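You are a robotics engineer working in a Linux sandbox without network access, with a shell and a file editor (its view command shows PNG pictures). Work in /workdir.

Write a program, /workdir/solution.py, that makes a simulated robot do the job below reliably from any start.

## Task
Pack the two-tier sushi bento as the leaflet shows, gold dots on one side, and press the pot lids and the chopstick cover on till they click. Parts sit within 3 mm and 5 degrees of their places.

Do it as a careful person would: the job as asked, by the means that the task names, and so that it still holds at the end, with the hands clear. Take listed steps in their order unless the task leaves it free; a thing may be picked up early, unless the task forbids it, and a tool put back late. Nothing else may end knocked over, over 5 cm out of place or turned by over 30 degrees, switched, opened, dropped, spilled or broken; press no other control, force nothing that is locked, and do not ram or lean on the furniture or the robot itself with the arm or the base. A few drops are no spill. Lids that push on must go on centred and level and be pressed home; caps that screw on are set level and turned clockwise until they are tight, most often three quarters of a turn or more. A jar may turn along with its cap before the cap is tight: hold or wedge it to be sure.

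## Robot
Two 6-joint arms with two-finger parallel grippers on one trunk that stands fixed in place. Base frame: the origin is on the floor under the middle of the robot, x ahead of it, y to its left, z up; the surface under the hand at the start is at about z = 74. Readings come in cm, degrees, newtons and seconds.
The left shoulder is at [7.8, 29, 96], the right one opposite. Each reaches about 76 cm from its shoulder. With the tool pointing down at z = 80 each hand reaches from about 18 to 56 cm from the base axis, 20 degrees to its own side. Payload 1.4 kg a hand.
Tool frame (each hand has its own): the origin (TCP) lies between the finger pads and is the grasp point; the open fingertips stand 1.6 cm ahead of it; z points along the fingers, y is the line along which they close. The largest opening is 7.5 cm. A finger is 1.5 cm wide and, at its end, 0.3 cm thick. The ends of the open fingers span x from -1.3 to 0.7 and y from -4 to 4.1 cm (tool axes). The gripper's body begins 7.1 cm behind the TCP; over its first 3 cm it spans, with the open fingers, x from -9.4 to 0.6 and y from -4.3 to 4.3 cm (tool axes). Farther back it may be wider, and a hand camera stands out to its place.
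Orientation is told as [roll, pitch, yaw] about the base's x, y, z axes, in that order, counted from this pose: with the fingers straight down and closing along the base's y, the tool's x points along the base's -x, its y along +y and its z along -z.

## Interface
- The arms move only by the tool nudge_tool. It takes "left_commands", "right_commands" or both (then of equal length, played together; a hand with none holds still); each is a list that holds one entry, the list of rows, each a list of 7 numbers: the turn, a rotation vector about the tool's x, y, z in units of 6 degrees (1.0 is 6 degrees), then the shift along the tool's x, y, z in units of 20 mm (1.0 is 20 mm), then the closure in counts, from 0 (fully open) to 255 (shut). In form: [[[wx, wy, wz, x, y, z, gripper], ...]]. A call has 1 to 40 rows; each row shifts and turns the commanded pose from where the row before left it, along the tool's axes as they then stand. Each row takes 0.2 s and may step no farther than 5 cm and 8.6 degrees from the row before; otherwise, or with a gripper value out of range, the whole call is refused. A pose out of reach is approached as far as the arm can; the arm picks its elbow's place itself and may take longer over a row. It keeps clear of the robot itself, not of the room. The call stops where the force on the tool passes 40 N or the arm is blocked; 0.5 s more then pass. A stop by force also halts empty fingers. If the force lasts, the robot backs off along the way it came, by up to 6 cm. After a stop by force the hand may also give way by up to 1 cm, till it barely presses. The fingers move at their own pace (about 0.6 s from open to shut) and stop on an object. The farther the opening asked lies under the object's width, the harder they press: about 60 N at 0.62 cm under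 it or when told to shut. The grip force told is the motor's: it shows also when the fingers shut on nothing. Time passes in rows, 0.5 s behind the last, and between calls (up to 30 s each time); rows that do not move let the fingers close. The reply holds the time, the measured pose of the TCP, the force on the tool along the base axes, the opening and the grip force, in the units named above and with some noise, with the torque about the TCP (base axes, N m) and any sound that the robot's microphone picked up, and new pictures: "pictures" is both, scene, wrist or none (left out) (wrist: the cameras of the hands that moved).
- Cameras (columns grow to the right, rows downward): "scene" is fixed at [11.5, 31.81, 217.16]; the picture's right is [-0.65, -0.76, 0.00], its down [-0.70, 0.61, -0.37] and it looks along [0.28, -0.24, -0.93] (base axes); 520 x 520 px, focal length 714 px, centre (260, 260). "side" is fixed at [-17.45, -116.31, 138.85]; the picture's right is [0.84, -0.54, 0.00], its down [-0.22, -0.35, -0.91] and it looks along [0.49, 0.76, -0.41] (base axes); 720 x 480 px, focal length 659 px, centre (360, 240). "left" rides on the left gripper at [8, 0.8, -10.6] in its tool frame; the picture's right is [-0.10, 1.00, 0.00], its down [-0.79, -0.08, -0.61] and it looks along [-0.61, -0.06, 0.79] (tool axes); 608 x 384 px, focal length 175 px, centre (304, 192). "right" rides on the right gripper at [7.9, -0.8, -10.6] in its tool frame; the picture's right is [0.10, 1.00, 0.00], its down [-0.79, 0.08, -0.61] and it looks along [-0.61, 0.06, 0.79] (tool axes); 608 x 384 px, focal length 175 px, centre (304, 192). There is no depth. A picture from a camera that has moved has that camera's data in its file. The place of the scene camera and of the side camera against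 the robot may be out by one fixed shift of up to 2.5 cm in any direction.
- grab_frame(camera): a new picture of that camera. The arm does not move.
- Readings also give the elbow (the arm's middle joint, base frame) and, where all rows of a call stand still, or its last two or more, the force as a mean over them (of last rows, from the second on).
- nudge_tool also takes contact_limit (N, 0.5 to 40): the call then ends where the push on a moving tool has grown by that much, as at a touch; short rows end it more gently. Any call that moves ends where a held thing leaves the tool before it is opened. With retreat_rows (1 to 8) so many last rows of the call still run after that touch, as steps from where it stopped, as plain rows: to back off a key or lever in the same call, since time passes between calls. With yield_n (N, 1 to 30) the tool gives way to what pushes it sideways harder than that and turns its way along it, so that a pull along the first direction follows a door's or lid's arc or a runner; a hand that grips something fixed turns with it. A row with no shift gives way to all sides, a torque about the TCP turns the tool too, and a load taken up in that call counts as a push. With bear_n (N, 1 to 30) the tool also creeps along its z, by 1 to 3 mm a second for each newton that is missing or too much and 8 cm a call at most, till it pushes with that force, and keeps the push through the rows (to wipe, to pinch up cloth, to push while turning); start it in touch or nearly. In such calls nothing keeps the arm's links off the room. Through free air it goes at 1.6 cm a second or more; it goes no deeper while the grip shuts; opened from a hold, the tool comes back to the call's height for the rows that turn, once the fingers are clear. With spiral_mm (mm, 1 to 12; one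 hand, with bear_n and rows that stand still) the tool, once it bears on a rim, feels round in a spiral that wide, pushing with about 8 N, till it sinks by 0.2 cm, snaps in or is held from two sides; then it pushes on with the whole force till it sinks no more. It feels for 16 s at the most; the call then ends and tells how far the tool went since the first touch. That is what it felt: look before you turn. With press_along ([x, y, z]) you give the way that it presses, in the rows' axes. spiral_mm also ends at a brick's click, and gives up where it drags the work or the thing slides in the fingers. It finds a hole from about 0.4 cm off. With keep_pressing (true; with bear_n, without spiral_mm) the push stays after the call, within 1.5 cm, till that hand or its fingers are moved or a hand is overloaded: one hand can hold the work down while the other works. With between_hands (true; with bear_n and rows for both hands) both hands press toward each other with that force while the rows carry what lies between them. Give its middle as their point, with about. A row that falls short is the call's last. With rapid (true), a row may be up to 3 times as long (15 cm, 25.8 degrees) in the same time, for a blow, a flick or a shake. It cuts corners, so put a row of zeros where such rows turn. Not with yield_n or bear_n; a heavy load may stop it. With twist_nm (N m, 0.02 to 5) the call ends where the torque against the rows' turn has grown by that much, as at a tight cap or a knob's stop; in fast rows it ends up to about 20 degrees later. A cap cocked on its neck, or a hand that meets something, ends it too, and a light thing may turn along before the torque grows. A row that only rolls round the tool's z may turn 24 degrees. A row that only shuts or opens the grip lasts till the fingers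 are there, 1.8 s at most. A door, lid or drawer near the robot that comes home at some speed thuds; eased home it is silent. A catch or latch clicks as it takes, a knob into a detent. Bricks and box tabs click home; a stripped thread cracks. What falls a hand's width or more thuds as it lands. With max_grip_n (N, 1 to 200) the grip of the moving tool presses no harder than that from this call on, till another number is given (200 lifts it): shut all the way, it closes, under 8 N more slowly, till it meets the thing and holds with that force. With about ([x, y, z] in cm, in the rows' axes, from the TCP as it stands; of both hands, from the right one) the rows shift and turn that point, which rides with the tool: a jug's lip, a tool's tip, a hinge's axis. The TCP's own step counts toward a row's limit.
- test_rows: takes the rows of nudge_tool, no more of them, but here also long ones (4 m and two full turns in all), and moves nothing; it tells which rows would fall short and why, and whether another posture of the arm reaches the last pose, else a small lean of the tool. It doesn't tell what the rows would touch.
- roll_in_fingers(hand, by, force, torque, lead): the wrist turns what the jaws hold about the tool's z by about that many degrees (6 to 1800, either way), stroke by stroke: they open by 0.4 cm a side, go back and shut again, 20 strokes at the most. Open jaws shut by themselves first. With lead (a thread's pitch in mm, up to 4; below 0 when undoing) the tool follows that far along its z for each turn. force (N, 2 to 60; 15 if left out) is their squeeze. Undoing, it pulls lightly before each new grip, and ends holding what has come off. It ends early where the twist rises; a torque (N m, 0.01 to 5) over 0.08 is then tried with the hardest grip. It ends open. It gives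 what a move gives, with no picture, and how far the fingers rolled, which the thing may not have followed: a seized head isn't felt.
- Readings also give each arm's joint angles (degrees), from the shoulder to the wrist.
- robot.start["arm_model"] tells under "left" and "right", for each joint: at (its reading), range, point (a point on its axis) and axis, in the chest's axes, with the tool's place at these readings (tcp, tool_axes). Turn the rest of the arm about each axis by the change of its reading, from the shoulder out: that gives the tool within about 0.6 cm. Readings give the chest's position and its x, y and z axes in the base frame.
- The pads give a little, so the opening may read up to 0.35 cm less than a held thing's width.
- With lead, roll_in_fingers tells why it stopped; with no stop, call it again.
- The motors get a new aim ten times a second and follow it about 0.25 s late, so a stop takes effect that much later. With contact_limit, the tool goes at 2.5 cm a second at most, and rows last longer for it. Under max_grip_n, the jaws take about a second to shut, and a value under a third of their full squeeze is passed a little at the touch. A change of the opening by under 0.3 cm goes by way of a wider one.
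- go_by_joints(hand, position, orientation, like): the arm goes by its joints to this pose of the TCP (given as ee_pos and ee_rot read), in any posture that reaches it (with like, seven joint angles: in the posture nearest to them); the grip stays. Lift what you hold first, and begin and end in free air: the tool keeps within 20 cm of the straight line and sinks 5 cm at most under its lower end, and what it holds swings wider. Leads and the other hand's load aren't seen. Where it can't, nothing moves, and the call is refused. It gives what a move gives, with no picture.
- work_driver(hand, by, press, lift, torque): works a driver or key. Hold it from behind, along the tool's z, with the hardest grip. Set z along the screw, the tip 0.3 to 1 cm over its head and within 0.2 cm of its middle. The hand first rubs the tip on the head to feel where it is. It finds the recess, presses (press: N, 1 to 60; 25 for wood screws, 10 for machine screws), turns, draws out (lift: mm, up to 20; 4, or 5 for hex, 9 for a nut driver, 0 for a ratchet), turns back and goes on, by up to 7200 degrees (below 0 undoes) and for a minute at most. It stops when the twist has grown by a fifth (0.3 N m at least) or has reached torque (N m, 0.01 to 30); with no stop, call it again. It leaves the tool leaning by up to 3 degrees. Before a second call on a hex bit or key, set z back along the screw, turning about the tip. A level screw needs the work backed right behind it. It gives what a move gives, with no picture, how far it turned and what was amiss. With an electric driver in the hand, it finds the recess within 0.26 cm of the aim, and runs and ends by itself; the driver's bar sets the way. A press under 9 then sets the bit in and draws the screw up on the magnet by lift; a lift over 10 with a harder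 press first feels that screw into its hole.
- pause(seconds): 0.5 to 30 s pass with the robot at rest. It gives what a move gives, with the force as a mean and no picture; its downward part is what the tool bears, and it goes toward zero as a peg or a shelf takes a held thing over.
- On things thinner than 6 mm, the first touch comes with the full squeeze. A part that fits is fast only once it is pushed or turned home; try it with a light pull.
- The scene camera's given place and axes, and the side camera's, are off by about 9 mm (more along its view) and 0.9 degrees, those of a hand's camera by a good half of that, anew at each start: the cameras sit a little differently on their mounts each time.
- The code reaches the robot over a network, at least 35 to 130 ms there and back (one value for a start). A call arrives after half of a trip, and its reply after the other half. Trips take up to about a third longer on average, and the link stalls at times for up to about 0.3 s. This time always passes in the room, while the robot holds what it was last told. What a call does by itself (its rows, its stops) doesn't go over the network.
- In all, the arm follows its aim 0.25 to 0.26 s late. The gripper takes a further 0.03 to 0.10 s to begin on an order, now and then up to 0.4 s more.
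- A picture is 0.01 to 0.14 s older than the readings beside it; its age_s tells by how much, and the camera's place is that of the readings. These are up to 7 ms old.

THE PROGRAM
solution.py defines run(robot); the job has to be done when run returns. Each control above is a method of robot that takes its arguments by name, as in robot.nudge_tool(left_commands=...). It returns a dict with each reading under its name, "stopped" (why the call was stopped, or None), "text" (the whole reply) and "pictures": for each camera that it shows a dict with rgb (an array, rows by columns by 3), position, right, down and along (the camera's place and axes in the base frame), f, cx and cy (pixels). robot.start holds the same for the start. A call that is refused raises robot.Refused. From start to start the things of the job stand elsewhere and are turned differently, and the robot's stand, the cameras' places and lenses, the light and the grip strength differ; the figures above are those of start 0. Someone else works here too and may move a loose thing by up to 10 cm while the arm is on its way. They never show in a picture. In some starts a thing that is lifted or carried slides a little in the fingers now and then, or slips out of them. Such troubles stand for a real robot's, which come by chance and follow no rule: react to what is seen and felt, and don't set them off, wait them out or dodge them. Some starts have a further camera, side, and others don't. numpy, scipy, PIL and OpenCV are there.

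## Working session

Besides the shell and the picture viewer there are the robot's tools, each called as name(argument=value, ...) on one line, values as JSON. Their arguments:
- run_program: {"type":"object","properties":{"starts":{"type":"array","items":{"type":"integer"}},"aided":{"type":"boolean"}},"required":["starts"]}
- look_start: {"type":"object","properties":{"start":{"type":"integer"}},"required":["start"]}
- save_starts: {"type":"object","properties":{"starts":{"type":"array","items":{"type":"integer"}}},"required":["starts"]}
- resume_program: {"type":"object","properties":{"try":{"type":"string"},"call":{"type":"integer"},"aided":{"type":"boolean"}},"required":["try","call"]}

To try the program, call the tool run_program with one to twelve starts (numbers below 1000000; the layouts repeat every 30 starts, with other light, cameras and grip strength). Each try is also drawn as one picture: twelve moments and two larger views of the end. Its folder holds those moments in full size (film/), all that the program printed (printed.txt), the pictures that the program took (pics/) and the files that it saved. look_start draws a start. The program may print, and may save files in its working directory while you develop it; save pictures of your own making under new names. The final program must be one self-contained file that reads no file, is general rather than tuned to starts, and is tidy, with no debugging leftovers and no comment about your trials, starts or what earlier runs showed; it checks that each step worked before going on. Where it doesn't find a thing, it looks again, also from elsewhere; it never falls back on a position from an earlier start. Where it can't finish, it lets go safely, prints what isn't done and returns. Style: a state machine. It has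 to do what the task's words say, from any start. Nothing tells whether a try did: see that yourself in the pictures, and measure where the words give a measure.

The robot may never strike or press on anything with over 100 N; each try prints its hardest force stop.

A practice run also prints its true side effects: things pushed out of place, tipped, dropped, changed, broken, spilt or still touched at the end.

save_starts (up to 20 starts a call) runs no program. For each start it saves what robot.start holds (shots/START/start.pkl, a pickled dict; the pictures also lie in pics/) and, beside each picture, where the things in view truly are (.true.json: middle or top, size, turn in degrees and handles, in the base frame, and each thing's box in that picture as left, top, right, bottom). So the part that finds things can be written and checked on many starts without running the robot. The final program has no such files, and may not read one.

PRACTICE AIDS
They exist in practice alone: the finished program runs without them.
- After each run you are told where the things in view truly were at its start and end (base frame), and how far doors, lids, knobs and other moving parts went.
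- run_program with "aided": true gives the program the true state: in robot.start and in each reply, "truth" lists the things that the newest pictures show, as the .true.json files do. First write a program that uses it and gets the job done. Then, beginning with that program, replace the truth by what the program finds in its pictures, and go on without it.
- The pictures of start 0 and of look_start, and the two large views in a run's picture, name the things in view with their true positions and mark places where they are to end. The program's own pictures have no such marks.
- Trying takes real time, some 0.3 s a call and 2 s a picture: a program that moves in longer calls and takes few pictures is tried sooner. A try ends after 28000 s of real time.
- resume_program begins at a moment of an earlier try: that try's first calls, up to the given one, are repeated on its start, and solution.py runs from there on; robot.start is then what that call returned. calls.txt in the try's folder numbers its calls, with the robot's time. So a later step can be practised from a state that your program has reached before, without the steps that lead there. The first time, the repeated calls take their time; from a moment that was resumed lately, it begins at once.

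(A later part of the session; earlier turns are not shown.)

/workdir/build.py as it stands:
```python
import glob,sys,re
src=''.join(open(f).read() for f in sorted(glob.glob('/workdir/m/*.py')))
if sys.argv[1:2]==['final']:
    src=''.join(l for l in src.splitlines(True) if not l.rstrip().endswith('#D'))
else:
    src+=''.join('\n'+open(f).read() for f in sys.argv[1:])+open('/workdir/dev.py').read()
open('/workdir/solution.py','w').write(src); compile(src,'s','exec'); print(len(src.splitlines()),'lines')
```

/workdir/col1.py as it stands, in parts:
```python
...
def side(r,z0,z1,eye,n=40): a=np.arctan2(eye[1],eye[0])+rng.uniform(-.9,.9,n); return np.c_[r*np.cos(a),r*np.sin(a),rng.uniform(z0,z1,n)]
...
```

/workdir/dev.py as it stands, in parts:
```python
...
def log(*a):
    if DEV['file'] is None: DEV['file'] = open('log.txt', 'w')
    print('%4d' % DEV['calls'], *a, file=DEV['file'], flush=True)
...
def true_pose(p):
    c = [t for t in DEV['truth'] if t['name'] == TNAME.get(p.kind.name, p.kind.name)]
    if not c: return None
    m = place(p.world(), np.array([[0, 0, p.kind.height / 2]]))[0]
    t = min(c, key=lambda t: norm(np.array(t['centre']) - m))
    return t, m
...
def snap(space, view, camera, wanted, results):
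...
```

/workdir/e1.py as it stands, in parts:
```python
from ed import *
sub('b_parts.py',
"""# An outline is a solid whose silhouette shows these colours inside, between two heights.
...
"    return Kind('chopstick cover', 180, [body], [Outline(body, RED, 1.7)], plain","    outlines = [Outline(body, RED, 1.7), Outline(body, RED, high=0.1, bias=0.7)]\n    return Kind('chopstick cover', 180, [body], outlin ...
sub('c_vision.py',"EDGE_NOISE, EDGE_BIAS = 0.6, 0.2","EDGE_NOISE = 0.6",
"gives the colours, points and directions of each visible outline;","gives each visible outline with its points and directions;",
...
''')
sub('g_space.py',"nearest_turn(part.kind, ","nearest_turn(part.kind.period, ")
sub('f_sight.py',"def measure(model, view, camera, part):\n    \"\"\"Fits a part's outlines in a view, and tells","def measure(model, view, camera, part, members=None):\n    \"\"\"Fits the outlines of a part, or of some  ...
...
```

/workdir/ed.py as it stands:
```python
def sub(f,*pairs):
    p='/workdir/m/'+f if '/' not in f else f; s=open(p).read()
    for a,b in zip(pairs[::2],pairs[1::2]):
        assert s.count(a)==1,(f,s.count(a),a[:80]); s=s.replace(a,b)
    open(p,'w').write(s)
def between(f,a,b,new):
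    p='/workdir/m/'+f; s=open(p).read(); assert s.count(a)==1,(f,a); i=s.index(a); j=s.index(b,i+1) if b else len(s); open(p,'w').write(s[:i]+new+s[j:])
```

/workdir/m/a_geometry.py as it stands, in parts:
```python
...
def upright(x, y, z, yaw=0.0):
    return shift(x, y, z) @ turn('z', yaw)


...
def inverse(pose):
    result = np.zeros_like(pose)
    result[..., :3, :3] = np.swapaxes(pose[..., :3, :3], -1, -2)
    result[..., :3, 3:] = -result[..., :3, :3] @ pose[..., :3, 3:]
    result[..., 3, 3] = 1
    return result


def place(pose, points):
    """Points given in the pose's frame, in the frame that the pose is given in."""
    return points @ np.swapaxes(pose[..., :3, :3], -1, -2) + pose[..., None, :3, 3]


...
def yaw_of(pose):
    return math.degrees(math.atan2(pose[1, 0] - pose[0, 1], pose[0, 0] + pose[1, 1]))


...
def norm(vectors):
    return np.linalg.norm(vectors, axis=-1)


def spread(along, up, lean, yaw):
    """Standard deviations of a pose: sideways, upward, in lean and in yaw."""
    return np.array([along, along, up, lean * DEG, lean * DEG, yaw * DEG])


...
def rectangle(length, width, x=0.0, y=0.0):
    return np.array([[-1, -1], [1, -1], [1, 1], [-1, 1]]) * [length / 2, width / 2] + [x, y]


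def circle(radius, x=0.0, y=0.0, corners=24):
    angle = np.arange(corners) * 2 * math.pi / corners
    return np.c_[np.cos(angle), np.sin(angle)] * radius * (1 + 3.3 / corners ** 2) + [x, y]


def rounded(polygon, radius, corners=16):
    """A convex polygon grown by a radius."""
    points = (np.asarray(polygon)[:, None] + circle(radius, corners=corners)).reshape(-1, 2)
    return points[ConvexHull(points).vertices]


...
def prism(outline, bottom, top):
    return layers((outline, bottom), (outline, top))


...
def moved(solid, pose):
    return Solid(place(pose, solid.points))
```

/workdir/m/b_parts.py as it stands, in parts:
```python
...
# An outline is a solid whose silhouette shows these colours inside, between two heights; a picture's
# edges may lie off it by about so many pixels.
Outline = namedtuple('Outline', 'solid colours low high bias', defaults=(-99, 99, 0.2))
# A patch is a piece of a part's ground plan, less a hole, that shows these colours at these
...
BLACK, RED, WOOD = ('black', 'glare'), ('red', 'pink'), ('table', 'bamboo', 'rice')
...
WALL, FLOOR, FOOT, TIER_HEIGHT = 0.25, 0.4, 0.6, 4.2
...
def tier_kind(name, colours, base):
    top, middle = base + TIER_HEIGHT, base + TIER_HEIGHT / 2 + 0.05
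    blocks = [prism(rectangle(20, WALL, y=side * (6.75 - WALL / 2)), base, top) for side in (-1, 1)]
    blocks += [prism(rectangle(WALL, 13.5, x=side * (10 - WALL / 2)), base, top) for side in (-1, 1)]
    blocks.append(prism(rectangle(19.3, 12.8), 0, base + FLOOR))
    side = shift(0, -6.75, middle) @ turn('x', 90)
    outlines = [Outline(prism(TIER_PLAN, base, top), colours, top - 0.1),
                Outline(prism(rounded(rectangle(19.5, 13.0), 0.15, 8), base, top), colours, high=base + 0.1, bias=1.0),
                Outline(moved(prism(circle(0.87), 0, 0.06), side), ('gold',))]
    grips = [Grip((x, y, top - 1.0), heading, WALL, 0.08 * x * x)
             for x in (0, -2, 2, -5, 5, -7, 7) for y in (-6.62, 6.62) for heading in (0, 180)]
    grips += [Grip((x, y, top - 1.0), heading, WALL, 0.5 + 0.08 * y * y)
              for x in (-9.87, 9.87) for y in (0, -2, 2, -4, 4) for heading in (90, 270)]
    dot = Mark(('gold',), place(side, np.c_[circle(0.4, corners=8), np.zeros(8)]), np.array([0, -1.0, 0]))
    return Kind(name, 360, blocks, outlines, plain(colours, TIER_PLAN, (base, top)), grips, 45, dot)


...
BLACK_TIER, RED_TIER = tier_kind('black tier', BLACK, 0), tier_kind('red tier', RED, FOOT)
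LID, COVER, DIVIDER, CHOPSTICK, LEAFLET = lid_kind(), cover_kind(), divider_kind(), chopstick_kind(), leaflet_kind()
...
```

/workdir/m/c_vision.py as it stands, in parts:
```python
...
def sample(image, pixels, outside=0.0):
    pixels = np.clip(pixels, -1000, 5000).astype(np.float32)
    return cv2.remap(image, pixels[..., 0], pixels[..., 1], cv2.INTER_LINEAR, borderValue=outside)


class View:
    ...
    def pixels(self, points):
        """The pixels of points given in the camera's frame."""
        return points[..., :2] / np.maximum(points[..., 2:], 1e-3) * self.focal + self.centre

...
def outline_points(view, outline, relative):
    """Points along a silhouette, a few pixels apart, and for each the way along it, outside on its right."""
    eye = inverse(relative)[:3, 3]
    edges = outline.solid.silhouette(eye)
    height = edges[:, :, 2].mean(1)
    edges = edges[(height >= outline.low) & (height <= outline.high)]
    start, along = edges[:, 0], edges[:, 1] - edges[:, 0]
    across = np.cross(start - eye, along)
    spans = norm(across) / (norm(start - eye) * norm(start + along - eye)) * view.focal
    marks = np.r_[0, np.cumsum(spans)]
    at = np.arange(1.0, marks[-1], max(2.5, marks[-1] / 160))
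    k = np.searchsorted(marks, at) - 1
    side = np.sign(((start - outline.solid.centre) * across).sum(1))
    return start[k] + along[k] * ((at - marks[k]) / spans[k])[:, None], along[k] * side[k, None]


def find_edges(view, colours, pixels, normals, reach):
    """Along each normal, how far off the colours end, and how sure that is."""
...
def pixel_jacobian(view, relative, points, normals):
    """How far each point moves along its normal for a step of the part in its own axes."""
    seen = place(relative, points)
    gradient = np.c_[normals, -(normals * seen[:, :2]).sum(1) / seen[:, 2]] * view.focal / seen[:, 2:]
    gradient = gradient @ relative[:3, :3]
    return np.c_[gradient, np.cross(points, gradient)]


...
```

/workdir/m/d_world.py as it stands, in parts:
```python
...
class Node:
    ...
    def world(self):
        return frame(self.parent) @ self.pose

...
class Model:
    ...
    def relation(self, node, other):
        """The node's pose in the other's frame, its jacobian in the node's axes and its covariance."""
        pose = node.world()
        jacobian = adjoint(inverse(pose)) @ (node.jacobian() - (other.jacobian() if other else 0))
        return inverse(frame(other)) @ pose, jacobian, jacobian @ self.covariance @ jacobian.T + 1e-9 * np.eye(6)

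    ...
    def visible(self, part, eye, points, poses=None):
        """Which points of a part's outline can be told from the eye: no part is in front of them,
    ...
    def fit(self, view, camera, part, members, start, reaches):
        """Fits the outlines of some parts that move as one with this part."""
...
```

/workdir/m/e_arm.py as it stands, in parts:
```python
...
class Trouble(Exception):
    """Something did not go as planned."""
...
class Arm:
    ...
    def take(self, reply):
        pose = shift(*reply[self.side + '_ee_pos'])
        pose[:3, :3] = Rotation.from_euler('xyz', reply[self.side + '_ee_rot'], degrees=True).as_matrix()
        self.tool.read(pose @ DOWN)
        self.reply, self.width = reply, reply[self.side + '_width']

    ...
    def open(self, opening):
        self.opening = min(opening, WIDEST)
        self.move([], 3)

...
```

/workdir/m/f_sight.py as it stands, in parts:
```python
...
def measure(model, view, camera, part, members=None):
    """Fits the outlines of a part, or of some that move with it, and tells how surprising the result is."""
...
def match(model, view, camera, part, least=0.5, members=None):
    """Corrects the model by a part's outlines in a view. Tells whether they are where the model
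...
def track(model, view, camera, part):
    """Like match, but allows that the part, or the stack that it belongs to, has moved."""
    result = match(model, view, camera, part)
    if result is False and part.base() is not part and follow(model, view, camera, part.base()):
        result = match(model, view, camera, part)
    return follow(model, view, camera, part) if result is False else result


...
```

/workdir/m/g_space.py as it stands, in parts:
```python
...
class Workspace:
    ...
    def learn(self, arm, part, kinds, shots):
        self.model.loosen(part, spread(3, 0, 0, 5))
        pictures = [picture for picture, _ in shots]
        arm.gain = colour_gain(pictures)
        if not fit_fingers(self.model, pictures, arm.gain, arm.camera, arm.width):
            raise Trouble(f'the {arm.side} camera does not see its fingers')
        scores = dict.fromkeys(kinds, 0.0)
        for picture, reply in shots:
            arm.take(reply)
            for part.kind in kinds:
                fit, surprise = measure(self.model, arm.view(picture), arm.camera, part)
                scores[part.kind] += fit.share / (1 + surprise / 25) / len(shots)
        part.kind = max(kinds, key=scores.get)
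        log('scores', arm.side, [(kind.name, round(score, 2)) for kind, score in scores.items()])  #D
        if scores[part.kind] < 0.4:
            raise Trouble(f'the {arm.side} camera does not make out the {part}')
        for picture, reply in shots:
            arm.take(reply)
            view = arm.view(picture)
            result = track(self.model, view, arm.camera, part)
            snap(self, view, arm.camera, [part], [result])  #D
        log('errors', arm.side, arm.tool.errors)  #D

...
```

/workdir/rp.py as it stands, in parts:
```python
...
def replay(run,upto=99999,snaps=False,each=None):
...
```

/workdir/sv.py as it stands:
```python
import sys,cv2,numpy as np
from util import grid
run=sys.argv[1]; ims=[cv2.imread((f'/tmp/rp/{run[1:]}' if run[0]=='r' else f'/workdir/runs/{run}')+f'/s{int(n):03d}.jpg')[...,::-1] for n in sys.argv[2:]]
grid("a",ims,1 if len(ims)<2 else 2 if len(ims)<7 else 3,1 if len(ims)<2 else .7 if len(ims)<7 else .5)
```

View /workdir/v/a.png

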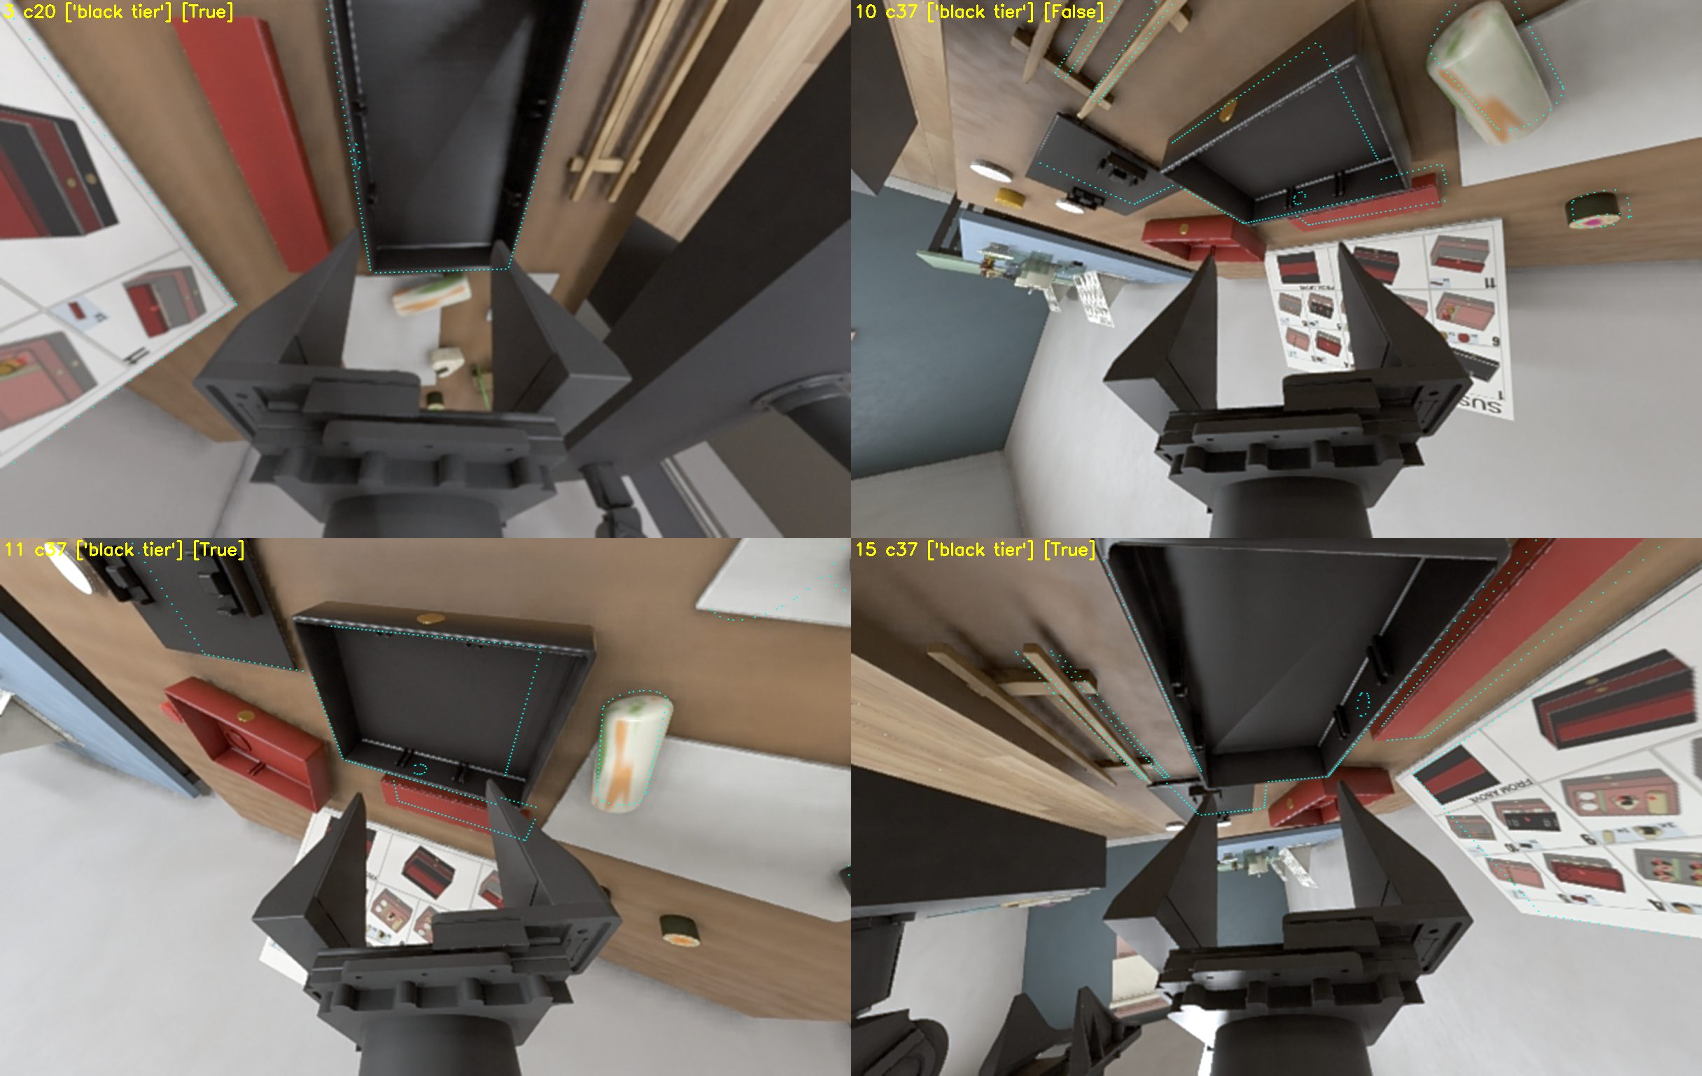

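```bash
cd /workdir && grep -E "^ +37 " runs/015_start19/log.txt | cut -c1-130 | grep -v snap | head -30; echo; grep -E "^ +37 " /tmp/rp/015_start19/log.txt | cut -c1-130 | head -12; python3 sv.py r015_start19 9 && cp v/a.png v/b.png
```

```text
  37     match black tier 71 0.74 chi 1 blur 21.7 [ 1.14  0.12 -1.    2.74 -1.12  0.77]
  37     match black tier 77 0.73 chi 1 blur 23.1 [ 0.83 -0.18 -0.93  2.06 -1.32  1.03]
  37     match black tier 115 0.81 chi 2 blur 24.9 [ 0.85 -0.27 -0.53  2.93 -1.61  1.22]
  37     match black tier 133 0.77 chi 1 blur 27.9 [ 0.6  -0.2  -0.65  2.64 -1.07  0.72]
  37     match black tier 82 0.70 chi 1 blur 25.1 [ 1.2  -0.14 -0.83  1.8  -0.93  0.89]
  37     match black tier 134 0.81 chi 2 blur 26.5 [ 0.93 -0.4  -1.1   2.76 -2.09  2.15]
  37     match black tier 138 0.73 chi 1 blur 29.6 [ 0.46 -0.3  -0.89  1.93 -1.42  1.52]
  37     match black tier 80 0.74 chi 0 blur 23.6 [ 1.56  0.22 -0.56  0.63 -0.74  0.64]
  37 scores left [('black tier', np.float64(0.73))]
  37     match black tier 71 0.74 chi 1 blur 21.7 [ 1.14  0.12 -1.    2.74 -1.12  0.77]
  37     TRUTH black tier [ 0.22  0.15 -0.  ] yaw -179.8 lean 0.0/0
  37     match black tier 76 0.71 chi 0 blur 9.3 [-0.4  -0.22 -0.03 -0.56 -0.77  0.79]
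  37     TRUTH black tier [ 0.1  -0.48 -0.  ] yaw -178.6 lean 0.0/0
  37     match black tier 117 0.80 chi 2 blur 3.9 [ 0.37 -0.15  0.11  0.61  0.19 -0.5 ]
  37     TRUTH black tier [ 0.34 -0.31 -0.  ] yaw -179.5 lean 0.0/0
  37     match black tier 133 0.78 chi 0 blur 3.3 [-0.11 -0.02 -0.02 -0.14  0.2  -0.1 ]
  37     TRUTH black tier [ 0.46 -0.33 -0.  ] yaw -178.9 lean 0.0/0
  37     match black tier 83 0.72 chi 1 blur 2.7 [-0.06  0.1   0.06 -0.02  0.41  0.04]
  37     TRUTH black tier [ 0.46 -0.24 -0.  ] yaw -179.6 lean 0.0/0
  37     match black tier 134 0.78 chi 4 blur 2.8 [ 0.08  0.01 -0.05  0.16 -0.22  0.69]
  37     TRUTH black tier [ 0.46 -0.24 -0.  ] yaw -179.0 lean 0.0/0
  37     match black tier 138 0.74 chi 1 blur 2.9 [-0.04  0.01 -0.01  0.1   0.14  0.31]
  37     TRUTH black tier [ 0.43 -0.21 -0.  ] yaw -178.9 lean 0.0/0
  37     match black tier 76 0.76 chi 0 blur 2.3 [-0.04 -0.06  0.1  -0.17  0.11 -0.01]
  37     TRUTH black tier [ 0.43 -0.23 -0.  ] yaw -179.0 lean 0.0/0
  37 errors left [-0.   -0.15  0.21 -2.62  1.03 -1.28  0.04 -0.01  0.18 -0.2   0.    0.04  0.03  0.05 -0.03  0.04]

  37     match black tier 122 0.72 chi 7 blur 21.7 [-2.36 -1.49 -2.71  1.92 -2.91  1.45]
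  37     match black tier 147 0.40 chi 1 blur 23.1 [ 0.19 -0.6  -1.25  1.35 -1.97  2.03]
  37     match black tier 166 0.57 chi 2 blur 24.9 [ 0.87 -0.26 -0.52  2.9  -1.68  1.15]
  37     match black tier 145 0.66 chi 1 blur 27.9 [ 0.56 -0.23 -0.69  2.4  -1.08  0.75]
  37     match black tier 136 0.71 chi 2 blur 25.1 [ 0.27 -0.81 -1.44  1.65 -0.52  0.36]
  37     match black tier 160 0.70 chi 2 blur 26.5 [ 1.03 -0.4  -1.04  2.77 -2.12  1.89]
  37     match black tier 120 0.80 chi 1 blur 29.6 [ 0.38 -0.31 -0.89  1.68 -1.79  1.86]
  37     match black tier 139 0.45 chi 0 blur 23.6 [ 1.42  0.06 -0.64  0.91 -0.89  0.77]
  37 scores left [('black tier', np.float64(0.58))]
  37     match black tier 122 0.72 chi 7 blur 21.7 [-2.36 -1.49 -2.71  1.92 -2.91  1.45]
  37   snap 9 ['black tier'] [True]
  37     TRUTH black tier [ 1.32 -3.68 -0.  ] yaw -179.0 lean 0.0/0
```

View /workdir/v/b.png

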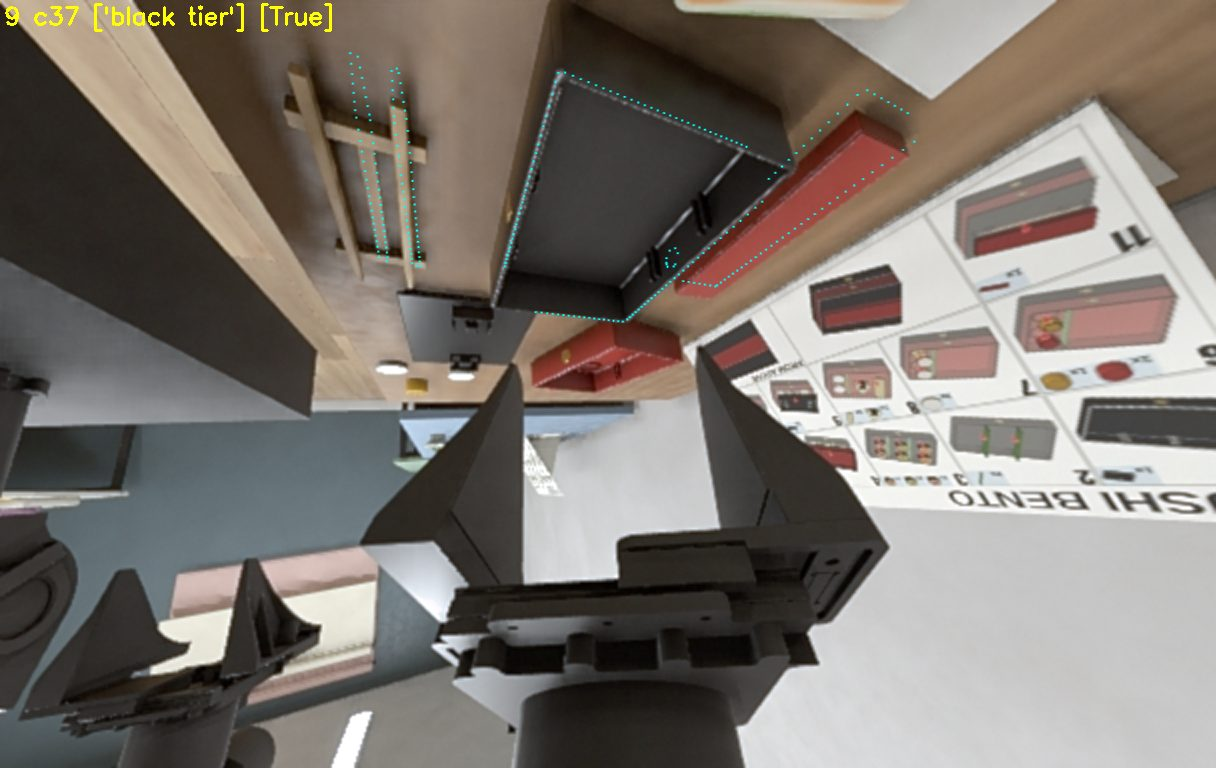

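```bash
cd /workdir && cat > e2.py <<'E'
from ed import *
sub('b_parts.py',
"""# edges may lie off it by about so many pixels.
Outline = namedtuple('Outline', 'solid colours low high bias', defaults=(-99, 99, 0.2))""",
"""# edges may lie off it by about so many pixels. With facing, it shows to that side only.
Outline = namedtuple('Outline', 'solid colours low high bias facing', defaults=(-99, 99, 0.2, None))""",
"""                Outline(prism(rounded(rectangle(19.5, 13.0), 0.15, 8), base, top), colours, high=base + 0.1, bias=1.0),
                Outline(moved(prism(circle(0.87), 0, 0.06), side), ('gold',))]
""","""                Outline(moved(prism(circle(0.87), 0, 0.06), side), ('gold',), facing=side[:3, 2])]
    if colours is RED:
        outlines.append(Outline(prism(rounded(rectangle(19.5, 13.0), 0.15, 8), base, top), RED, high=base + 0.1, bias=1.0))
""","np.zeros(8)]), np.array([0, -1.0, 0]))","np.zeros(8)]), side[:3, 2])")
sub('c_vision.py',"    edges = edges[(height >= outline.low) & (height <= outline.high)]\n",
"""    sight = eye - outline.solid.centre
    faces = outline.facing is None or sight @ outline.facing > 0.2 * norm(sight)
    edges = edges[(height >= outline.low) & (height <= outline.high) & faces]
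""")
between('g_space.py',"        scores = dict.fromkeys(kinds, 0.0)","        log('errors'",'''        results = {kind: [] for kind in kinds}
        for picture, reply in shots:
            arm.take(reply)
            for part.kind in kinds:
                results[part.kind].append(measure(self.model, arm.view(picture), arm.camera, part))
        scores = {kind: np.mean([fit.share / (1 + surprise / 25) for fit, surprise in results[kind]]) for kind in kinds}
        part.kind = max(kinds, key=scores.get)
        log('scores', arm.side, [(kind.name, round(score, 2)) for kind, score in scores.items()])  #D
        if scores[part.kind] < 0.4:
            raise Trouble(f'the {arm.side} camera does not make out the {part}')
        steps = np.array([fit.step for fit, _ in results[part.kind]]) / spread(1, 1, 3, 3)
        for k in np.argsort(norm(steps - np.median(steps, 0))):
            arm.take(shots[k][1])
            view = arm.view(pictures[k])
            track(self.model, view, arm.camera, part)
            snap(self, view, arm.camera, [part], [])  #D
        arm.take(shots[-1][1])
''')
E
python3 e2.py && python3 build.py && export OMP_NUM_THREADS=1 && (python3 rp.py 015_start19 700 & python3 rp.py 015_start10 450; wait); for r in 19 10; do grep False /tmp/rp/015_start$r/log.txt | cut -c1-80;  grep -E "scores" /tmp/rp/015_start$r/log.txt; done
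cat > acc.py <<'E'
import re,sys,numpy as np
D={}
for f in sys.argv[1:]:
    for l in open(f):
        m=re.match(r' *(\d+) +TRUTH (.*?) \[.*rel \[(.*)\]',l)
        if m: D.setdefault(m[2].split()[-1],[]).append([float(x) for x in m[3].split()])
for k,v in D.items():
    v=np.array(v); print(k,len(v),'xy',np.percentile(np.hypot(v[:,0],v[:,1]),[50,90,100]).round(2),'z',np.percentile(v[:,2],[5,50,95]).round(2))
E
python3 acc.py /tmp/rp/015_start19/log.txt; python3 acc.py runs/015_start3/log.txt
```

```text
1859 lines
 574   snap 125 ['chilli pot', 'red tier'] [False, True]
  20 scores right [('black tier', np.float64(0.79)), ('lid', np.float64(0.34))]
  37 scores left [('black tier', np.float64(0.86))]
 438   snap 104 ['red tier', 'black tier'] [True, False]
 443   snap 105 ['red tier', 'black tier'] [True, False]
 447   snap 106 ['red tier', 'black tier'] [True, False]
 449   snap 107 ['red tier', 'black tier'] [True, False]
  20 scores right [('black tier', np.float64(0.91)), ('lid', np.float64(0.51))]
  37 scores left [('black tier', np.float64(0.97))]
divider 12 xy [0.09 0.14 0.18] z [-0.04  0.08  0.24]
maki 24 xy [0.15 0.34 0.4 ] z [-0.06  0.03  0.16]
tier 7 xy [0.12 0.18 0.21] z [0.06 0.11 0.17]
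pot 23 xy [0.14 0.25 0.29] z [-0.17 -0.06  0.08]
divider 12 xy [0.09 0.14 0.2 ] z [-0.07 -0.    0.09]
maki 24 xy [0.17 0.28 0.31] z [-0.05  0.08  0.31]
tier 5 xy [0.13 0.15 0.17] z [0.06 0.12 0.21]
pot 4 xy [0.06 0.11 0.12] z [-0.04 -0.01  0.02]
```

```bash
cd /workdir && grep -E "TRUTH .* maki .*rel" -A1 /tmp/rp/015_start19/log.txt | grep -v '^--' | paste - - | awk '{$2="";print}' | sed 's/yaw [^ ]* lean/l/;s/TRUTH//' | cut -c1-170; grep -E "^ +(186|190|194|225|230|234) +match (carrot|black)" /tmp/rp/015_start19/log.txt | cut -c1-130
```

```text
182  carrot maki [-0. 0.43 -0.02] l 0.7/2 rel [ 0. 0.4 -0. ] 182  black tier [-0. 0.03 -0.02] yaw 0.4 lean 0.1/0
186  carrot maki [ 0.07 0.4 -0.05] l 1.0/1 rel [ 0.05 0.39 -0.04] 186  black tier [ 0.02 0.01 -0.02] yaw 0.4 lean 0.1/0
190  carrot maki [-0.02 0.42 -0.07] l 1.3/0 rel [-0.05 0.39 -0.06] 190  black tier [ 0.03 0.03 -0.02] yaw 0.3 lean 0.1/0
194  carrot maki [-0.01 0.27 0.03] l 2.4/0 rel [-0.02 0.23 0.04] 194  black tier [ 0.01 0.05 -0.01] yaw 0.3 lean 0.1/0
214  carrot maki [-0.06 -0.07 0.01] l 0.8/1 rel [-0.13 -0.1 0.03] 214  black tier [ 0.07 0.03 -0.01] yaw 0.4 lean 0.1/0
225  carrot maki [-0. -0.06 0.04] l 0.3/1 rel [-0.13 -0.08 0.05] 225  black tier [ 0.13 0.02 -0.01] yaw 0.5 lean 0.1/0
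230  carrot maki [-0.04 -0.14 -0.03] l 0.7/0 rel [-0.18 -0.13 -0.03] 230  black tier [ 0.14 -0. -0. ] yaw 0.7 lean 0.1/0
234  carrot maki [0.02 0.04 0.07] l 2.1/0 rel [-0.12 -0.02 0.06] 234  black tier [0.13 0.06 0. ] yaw 0.9 lean 0.2/0
254  avocado maki [0.11 0.27 0.04] l 0.2/2 rel [-0.09 0.17 0.03] 254  black tier [0.2 0.09 0. ] yaw 0.4 lean 0.2/0
266  avocado maki [0.15 0.21 0.03] l 0.5/2 rel [-0.01 0.12 0.02] 266  black tier [0.16 0.09 0.01] yaw 0.3 lean 0.2/0
271  avocado maki [ 0.15 0.16 -0.06] l 0.9/0 rel [ 0.01 0.08 -0.06] 271  black tier [0.15 0.08 0.01] yaw 0.3 lean 0.2/0
275  avocado maki [0.15 0.11 0.11] l 2.3/0 rel [0. 0.04 0.1 ] 275  black tier [0.15 0.07 0. ] yaw 0.4 lean 0.2/0
301  avocado maki [0.01 0.14 0.06] l 0.5/2 rel [-0.11 0.08 0.06] 301  black tier [0.12 0.06 0. ] yaw 0.4 lean 0.2/0
311  avocado maki [-0.03 0.19 0.02] l 0.3/2 rel [-0.14 0.12 0.02] 311  black tier [ 0.11 0.07 -0. ] yaw 0.4 lean 0.2/0
317  avocado maki [0.03 0.2 0.04] l 0.7/1 rel [-0.07 0.12 0.04] 317  black tier [ 0.1 0.09 -0. ] yaw 0.4 lean 0.2/0
321  avocado maki [0.1 0.03 0.12] l 1.6/0 rel [ 0. -0.07 0.12] 321  black tier [ 0.1 0.1 -0. ] yaw 0.4 lean 0.2/0
349  cabbage maki [ 0.13 -0.15 0.01] l 0.1/1 rel [ 0.01 -0.18 0.02] 349  black tier [ 0.12 0.03 -0.02] yaw 0.1 lean 0.1/0
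360  cabbage maki [ 0.15 -0.17 0.08] l 0.3/1 rel [ 0.03 -0.19 0.1 ] 360  black tier [ 0.12 0.02 -0.03] yaw 0.1 lean 0.1/0
365  cabbage maki [ 0.11 -0.13 0.04] l 0.9/0 rel [-0.01 -0.14 0.08] 365  black tier [ 0.12 0.01 -0.03] yaw 0.1 lean 0.0/0
369  cabbage maki [0.11 0.05 0.14] l 2.0/0 rel [-0.02 0.06 0.17] 369  black tier [ 0.13 -0.02 -0.03] yaw 0.2 lean 0.0/0
434  cabbage maki [ 0.04 0.05 -0.02] l 0.5/2 rel [-0.04 0.03 0.01] 434  black tier [ 0.08 0.02 -0.03] yaw 0.0 lean 0.0/0
439  cabbage maki [ 0.04 0.02 -0.03] l 0.2/2 rel [-0.05 -0.02 -0. ] 439  black tier [ 0.09 0.04 -0.03] yaw 0.0 lean 0.0/0
443  cabbage maki [ 0.02 -0.03 -0.09] l 0.9/0 rel [-0.07 -0.08 -0.05] 443  black tier [ 0.09 0.05 -0.03] yaw 0.0 lean 0.0/0
447  cabbage maki [ 0.03 -0.12 0.13] l 1.6/0 rel [-0.02 -0.21 0.17] 447  black tier [ 0.05 0.08 -0.04] yaw -0.0 lean 0.0/0
 186     match carrot maki 29 0.97 chi 1 blur 1.1 [ 0.    0.    0.04  0.18 -0.63  0.14]
 186     match black tier 60 0.85 chi 1 blur 3.3 [-0.06  0.02  0.04  0.03 -0.06 -0.05]
 190     match carrot maki 23 0.91 chi 1 blur 1.2 [ 0.    0.01  0.03 -0.2  -1.17  0.02]
 190     match black tier 58 0.83 chi 1 blur 2.9 [-0.08  0.01 -0.03  0.03 -0.08  0.1 ]
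 194     match carrot maki 57 0.81 chi 1 blur 3.1 [-0.11 -0.05  0.15 -0.69 -0.95 -0.27]
 194     match black tier 73 0.90 chi 1 blur 1.8 [-0.13 -0.06 -0.01 -0.03 -0.04  0.06]
 225     match carrot maki 14 1.00 chi 0 blur 1.3 [ 0.01 -0.01  0.03 -0.13 -0.17 -0.03]
 225     match black tier 39 0.86 chi 1 blur 2.6 [-0.04  0.12  0.08  0.02 -0.07  0.37]
 225     match carrot maki 14 1.00 chi 1 blur 0.9 [-0.03  0.03  0.    0.38  0.25 -0.05]
 230     match carrot maki 10 1.00 chi 0 blur 1.5 [ 0.01 -0.    0.03  0.04 -0.19 -0.06]
 230     match black tier 36 0.87 chi 1 blur 1.8 [ 0.05 -0.07  0.07 -0.03 -0.03  0.21]
 230     match carrot maki 8 1.00 chi 0 blur 0.9 [-0.    0.01 -0.    0.18  0.02  0.01]
 234     match carrot maki 37 0.83 chi 1 blur 3.4 [-0.1  -0.17  0.12 -0.11 -1.48 -0.17]
 234     match black tier 50 0.85 chi 1 blur 1.4 [ 0.05 -0.07 -0.03 -0.06 -0.02  0.14]
 234     match carrot maki 41 0.88 chi 2 blur 0.7 [ 0.03 -0.01 -0.01 -0.29  0.85 -0.28]
```

```bash
cd /workdir && grep -E "^ +(151|182|186|194) " /tmp/rp/015_start19/log.txt | grep -v " 0 0.00" | cut -c1-130; n=$(grep -E "^ +(186|194) +snap" /tmp/rp/015_start19/log.txt | awk '{print $3}'); python3 sv.py r015_start19 $n
```

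```text
 151     match divider 77 0.74 chi 1 blur 2.9 [ 0.12  0.07  0.13 -0.09 -1.19  0.19]
 151     match black tier 137 0.87 chi 1 blur 1.4 [-0.03 -0.04  0.06 -0.05  0.09  0.06]
 151     match lid 7 0.88 chi 0 blur 0.9 [ 0.02  0.08 -0.01  0.01 -0.03 -0.12]
 151     match chopstick cover 19 0.95 chi 1 blur 0.6 [-0.03  0.03 -0.02  0.05  0.01 -0.05]
 151     match divider 85 0.77 chi 1 blur 1.0 [-0.05 -0.02  0.02 -0.14  0.06 -0.04]
 151     match pot lid 14 0.40 chi 0 blur 9.0 [ 0.11 -0.33 -0.    0.   -0.01 -0.98]
 151     match rice paper roll 68 0.90 chi 3 blur 0.9 [-0.08  0.05 -0.02  0.23  0.32  0.15]
 151   snap 36 ['divider', 'black tier'] [True, True]
 151     TRUTH divider [-0.02  0.13  0.1 ] yaw 0.5 lean 1.1/0 rel [0.03 0.11 0.12]
 151     TRUTH black tier [-0.05  0.02 -0.02] yaw 0.5 lean 0.1/0
 182     match carrot maki 44 0.73 chi 1 blur 1.1 [-0.06 -0.01  0.03  0.36  0.15 -0.08]
 182     match black tier 61 0.90 chi 1 blur 3.1 [ 0.02  0.05 -0.    0.08 -0.11 -0.33]
 182     match chopstick cover 98 0.99 chi 4 blur 1.0 [-0.04  0.11 -0.05  0.14 -0.09 -0.19]
 182     match divider 12 0.87 chi 1 blur 1.7 [ 0.07 -0.05 -0.03  0.15  0.12 -0.08]
 182     match divider 142 0.82 chi 2 blur 2.2 [-0.09 -0.04  0.03  0.44  0.68 -0.06]
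 182     match rice paper roll 21 0.98 chi 4 blur 0.8 [-0.06  0.17  0.06  0.49  0.98  0.61]
 182     match chopstick 9 0.90 chi 1 blur 1.2 [-0.04  0.02 -0.06 -0.23 -1.06 -0.18]
 182   snap 42 ['carrot maki', 'black tier'] [True, True]
 182     TRUTH carrot maki [-0.    0.43 -0.02] yaw 0.0 lean 0.7/2 rel [ 0.   0.4 -0. ]
 182     TRUTH black tier [-0.    0.03 -0.02] yaw 0.4 lean 0.1/0
 186     match carrot maki 29 0.97 chi 1 blur 1.1 [ 0.    0.    0.04  0.18 -0.63  0.14]
 186     match black tier 60 0.85 chi 1 blur 3.3 [-0.06  0.02  0.04  0.03 -0.06 -0.05]
 186     match chopstick cover 52 0.98 chi 1 blur 1.0 [-0.01  0.02 -0.03  0.07 -0.07  0.04]
 186     match divider 37 0.82 chi 2 blur 2.1 [-0.01 -0.07 -0.03  0.2  -0.02 -0.  ]
 186     match divider 148 0.81 chi 0 blur 0.7 [ 0.    0.01 -0.    0.11 -0.   -0.03]
 186     match rice paper roll 14 0.93 chi 0 blur 0.7 [ 0.    0.01 -0.01  0.04  0.07  0.04]
 186   snap 43 ['carrot maki', 'black tier'] [True, True]
 186     TRUTH carrot maki [ 0.07  0.4  -0.05] yaw -0.0 lean 1.0/1 rel [ 0.05  0.39 -0.04]
 186     TRUTH black tier [ 0.02  0.01 -0.02] yaw 0.4 lean 0.1/0
 194     match carrot maki 57 0.81 chi 1 blur 3.1 [-0.11 -0.05  0.15 -0.69 -0.95 -0.27]
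 194     match black tier 73 0.90 chi 1 blur 1.8 [-0.13 -0.06 -0.01 -0.03 -0.04  0.06]
 194     match chopstick cover 98 0.99 chi 0 blur 0.8 [-0.01 -0.01  0.    0.01 -0.   -0.08]
 194     match divider 4 0.50 chi 0 blur 0.8 [ 0.   -0.01 -0.    0.01  0.   -0.02]
 194     match divider 132 0.77 chi 0 blur 0.5 [-0.   -0.02  0.   -0.03 -0.02  0.02]
 194     match rice paper roll 24 0.83 chi 0 blur 0.6 [-0.01  0.03  0.01  0.04  0.14  0.08]
 194     match chopstick 17 0.84 chi 1 blur 1.2 [-0.05  0.04 -0.07 -0.24 -1.05 -0.2 ]
 194   snap 45 ['carrot maki', 'black tier'] [True, True]
 194     TRUTH carrot maki [-0.01  0.27  0.03] yaw -0.0 lean 2.4/0 rel [-0.02  0.23  0.04]
 194     TRUTH black tier [ 0.01  0.05 -0.01] yaw 0.3 lean 0.1/0
```

View /workdir/v/a.png

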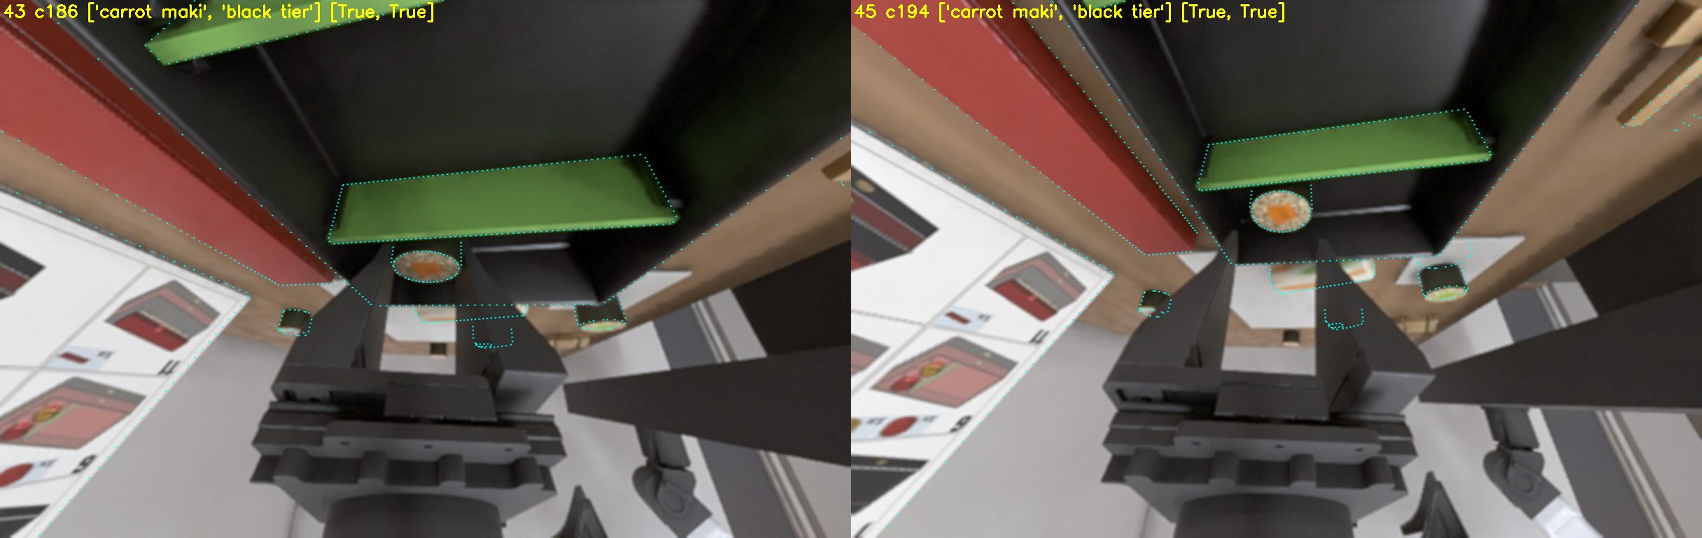

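```bash
cd /workdir && cat > q6.py <<'E'
import sys
from rp import *
rows={}
def each(sp,call,name,a,r):
    if name!='observe' or isinstance(r,str): return
    arm=a[0]; view=sp.recent[-1]; m=sp.model
    for p in m.parts:
        if not isinstance(p.parent,Part) or p.kind.large: continue
        h=p.parent; tp,th=true_pose(p),true_pose(h)
        if not tp or not th or norm(tp[1]-tp[0]['centre'])>1 or np.trace(m.relation(h,arm.camera)[2][:3,:3])>.03: continue
        pose=p.world().copy(); pose=upright(*(np.array(tp[0]['centre'])-th[0]['centre']+th[1]-[0,0,p.kind.height/2]),yaw_of(pose))
        pose[2,3]=h.world()[2,3]+(FLOOR if h.kind is BLACK_TIER else 1.0)
        rel=inverse(view.pose)@pose
        if norm(rel[:3,3])>24: continue
        o=p.kind.outlines[0]; P,A=outline_points(view,o,rel)
        if len(P)<3: continue
        free=m.visible(p,view.pose[:3,3],place(pose,P)); pix=view.pixels(place(rel,P))
        k=free&(place(rel,P)[:,2]>2)&(sample(view.clear,pix[None])[0]>.99)
        if k.sum()<15: continue
        P,A,pix=P[k],A[k],pix[k]; n=np.cross(place(rel,P),A@rel[:3,:3].T)[:,:2]; n/=norm(n)[:,None]
        off,sure=find_edges(view,o.colours,pix,n,3); J=pixel_jacobian(view,rel,P,n); eye=inverse(rel)[:3,3]-[0,0,p.kind.height]
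        ang=math.degrees(math.atan2(norm(eye[:2]),eye[2]))
        if p.kind is DIVIDER: groups={'top':(P[:,2]>3.05)&(abs(P[:,0])<6.2),'bottom':(P[:,2]<.05)&(abs(P[:,0])<6.2),'ends':abs(P[:,0])>6.24}
        else:
            c=(P[:,:2]@eye[:2])/norm(P[:,:2])/norm(eye[:2]); groups={'near':c>.7,'far':c<-.7,'side':abs(c)<.4}
        for g,s in groups.items():
            s=s&(sure>.6)
            if s.sum()>2: rows.setdefault((p.kind.name.split()[-1],int(ang//15)*15,g),[]).append((np.median(off[s]),np.median(J[s,2]),np.median(norm(J[s,:2]))))
for run,n in (('015_start19',650),('015_start3',527),('015_start10',425)): replay(run,n,False,each)
for k in sorted(rows):
    R=np.array(rows[k]); print(k,len(R),'off %.2f sd %.2f'%(R[:,0].mean(),R[:,0].std()),'px/cm z %.1f xy %.1f'%tuple(R[:,1:].mean(0)))
E
export OMP_NUM_THREADS=1; python3 q6.py
```

```text
('divider', 0, 'ends') 2 off 0.98 sd 1.37 px/cm z 0.0 xy 57.1
('divider', 0, 'top') 2 off -0.22 sd 2.72 px/cm z 12.2 xy 52.9
('divider', 15, 'bottom') 7 off 0.10 sd 1.11 px/cm z -4.9 xy 17.1
('divider', 15, 'ends') 12 off -0.63 sd 1.03 px/cm z 0.0 xy 31.4
('divider', 15, 'top') 13 off -0.85 sd 1.75 px/cm z 12.2 xy 30.5
('divider', 30, 'bottom') 31 off -0.23 sd 1.01 px/cm z -5.5 xy 13.2
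('divider', 30, 'ends') 30 off -1.03 sd 1.31 px/cm z 0.0 xy 17.2
('divider', 30, 'top') 34 off -0.30 sd 1.45 px/cm z 8.8 xy 14.7
('divider', 45, 'bottom') 56 off -0.41 sd 1.02 px/cm z -7.2 xy 10.9
('divider', 45, 'ends') 63 off -1.72 sd 1.23 px/cm z 0.2 xy 14.2
('divider', 45, 'top') 67 off -0.03 sd 1.41 px/cm z 9.9 xy 10.2
('divider', 60, 'bottom') 25 off -0.51 sd 0.85 px/cm z -11.0 xy 8.5
('divider', 60, 'ends') 36 off -1.70 sd 1.12 px/cm z 1.0 xy 14.9
('divider', 60, 'top') 39 off -0.22 sd 1.13 px/cm z 12.5 xy 5.4
('divider', 75, 'bottom') 1 off 2.71 sd 0.00 px/cm z -30.3 xy 30.6
('divider', 75, 'ends') 6 off -0.12 sd 1.04 px/cm z 3.1 xy 17.6
('divider', 75, 'top') 12 off 0.24 sd 0.62 px/cm z 13.2 xy 2.7
('maki', 15, 'far') 1 off 1.17 sd 0.00 px/cm z 14.3 xy 20.0
('maki', 15, 'side') 1 off -2.09 sd 0.00 px/cm z 6.8 xy 24.7
('maki', 30, 'far') 35 off 0.21 sd 0.87 px/cm z 8.5 xy 9.6
('maki', 30, 'near') 35 off 0.59 sd 1.01 px/cm z -7.4 xy 12.6
('maki', 30, 'side') 35 off 0.08 sd 0.78 px/cm z 2.3 xy 14.0
('maki', 45, 'far') 66 off 0.77 sd 0.83 px/cm z 10.6 xy 7.8
('maki', 45, 'near') 78 off -0.11 sd 0.90 px/cm z -10.8 xy 10.7
('maki', 45, 'side') 73 off 0.43 sd 0.69 px/cm z 2.4 xy 14.4
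('maki', 60, 'far') 18 off 0.91 sd 0.41 px/cm z 9.9 xy 4.2
('maki', 60, 'near') 7 off -0.08 sd 0.20 px/cm z -10.0 xy 6.8
('maki', 60, 'side') 15 off 0.58 sd 0.41 px/cm z 4.2 xy 11.0
('pot', 30, 'far') 1 off -0.15 sd 0.00 px/cm z 7.5 xy 7.3
('pot', 30, 'side') 1 off -0.82 sd 0.00 px/cm z 2.4 xy 10.9
('pot', 45, 'far') 1 off 0.78 sd 0.00 px/cm z 8.6 xy 7.1
```

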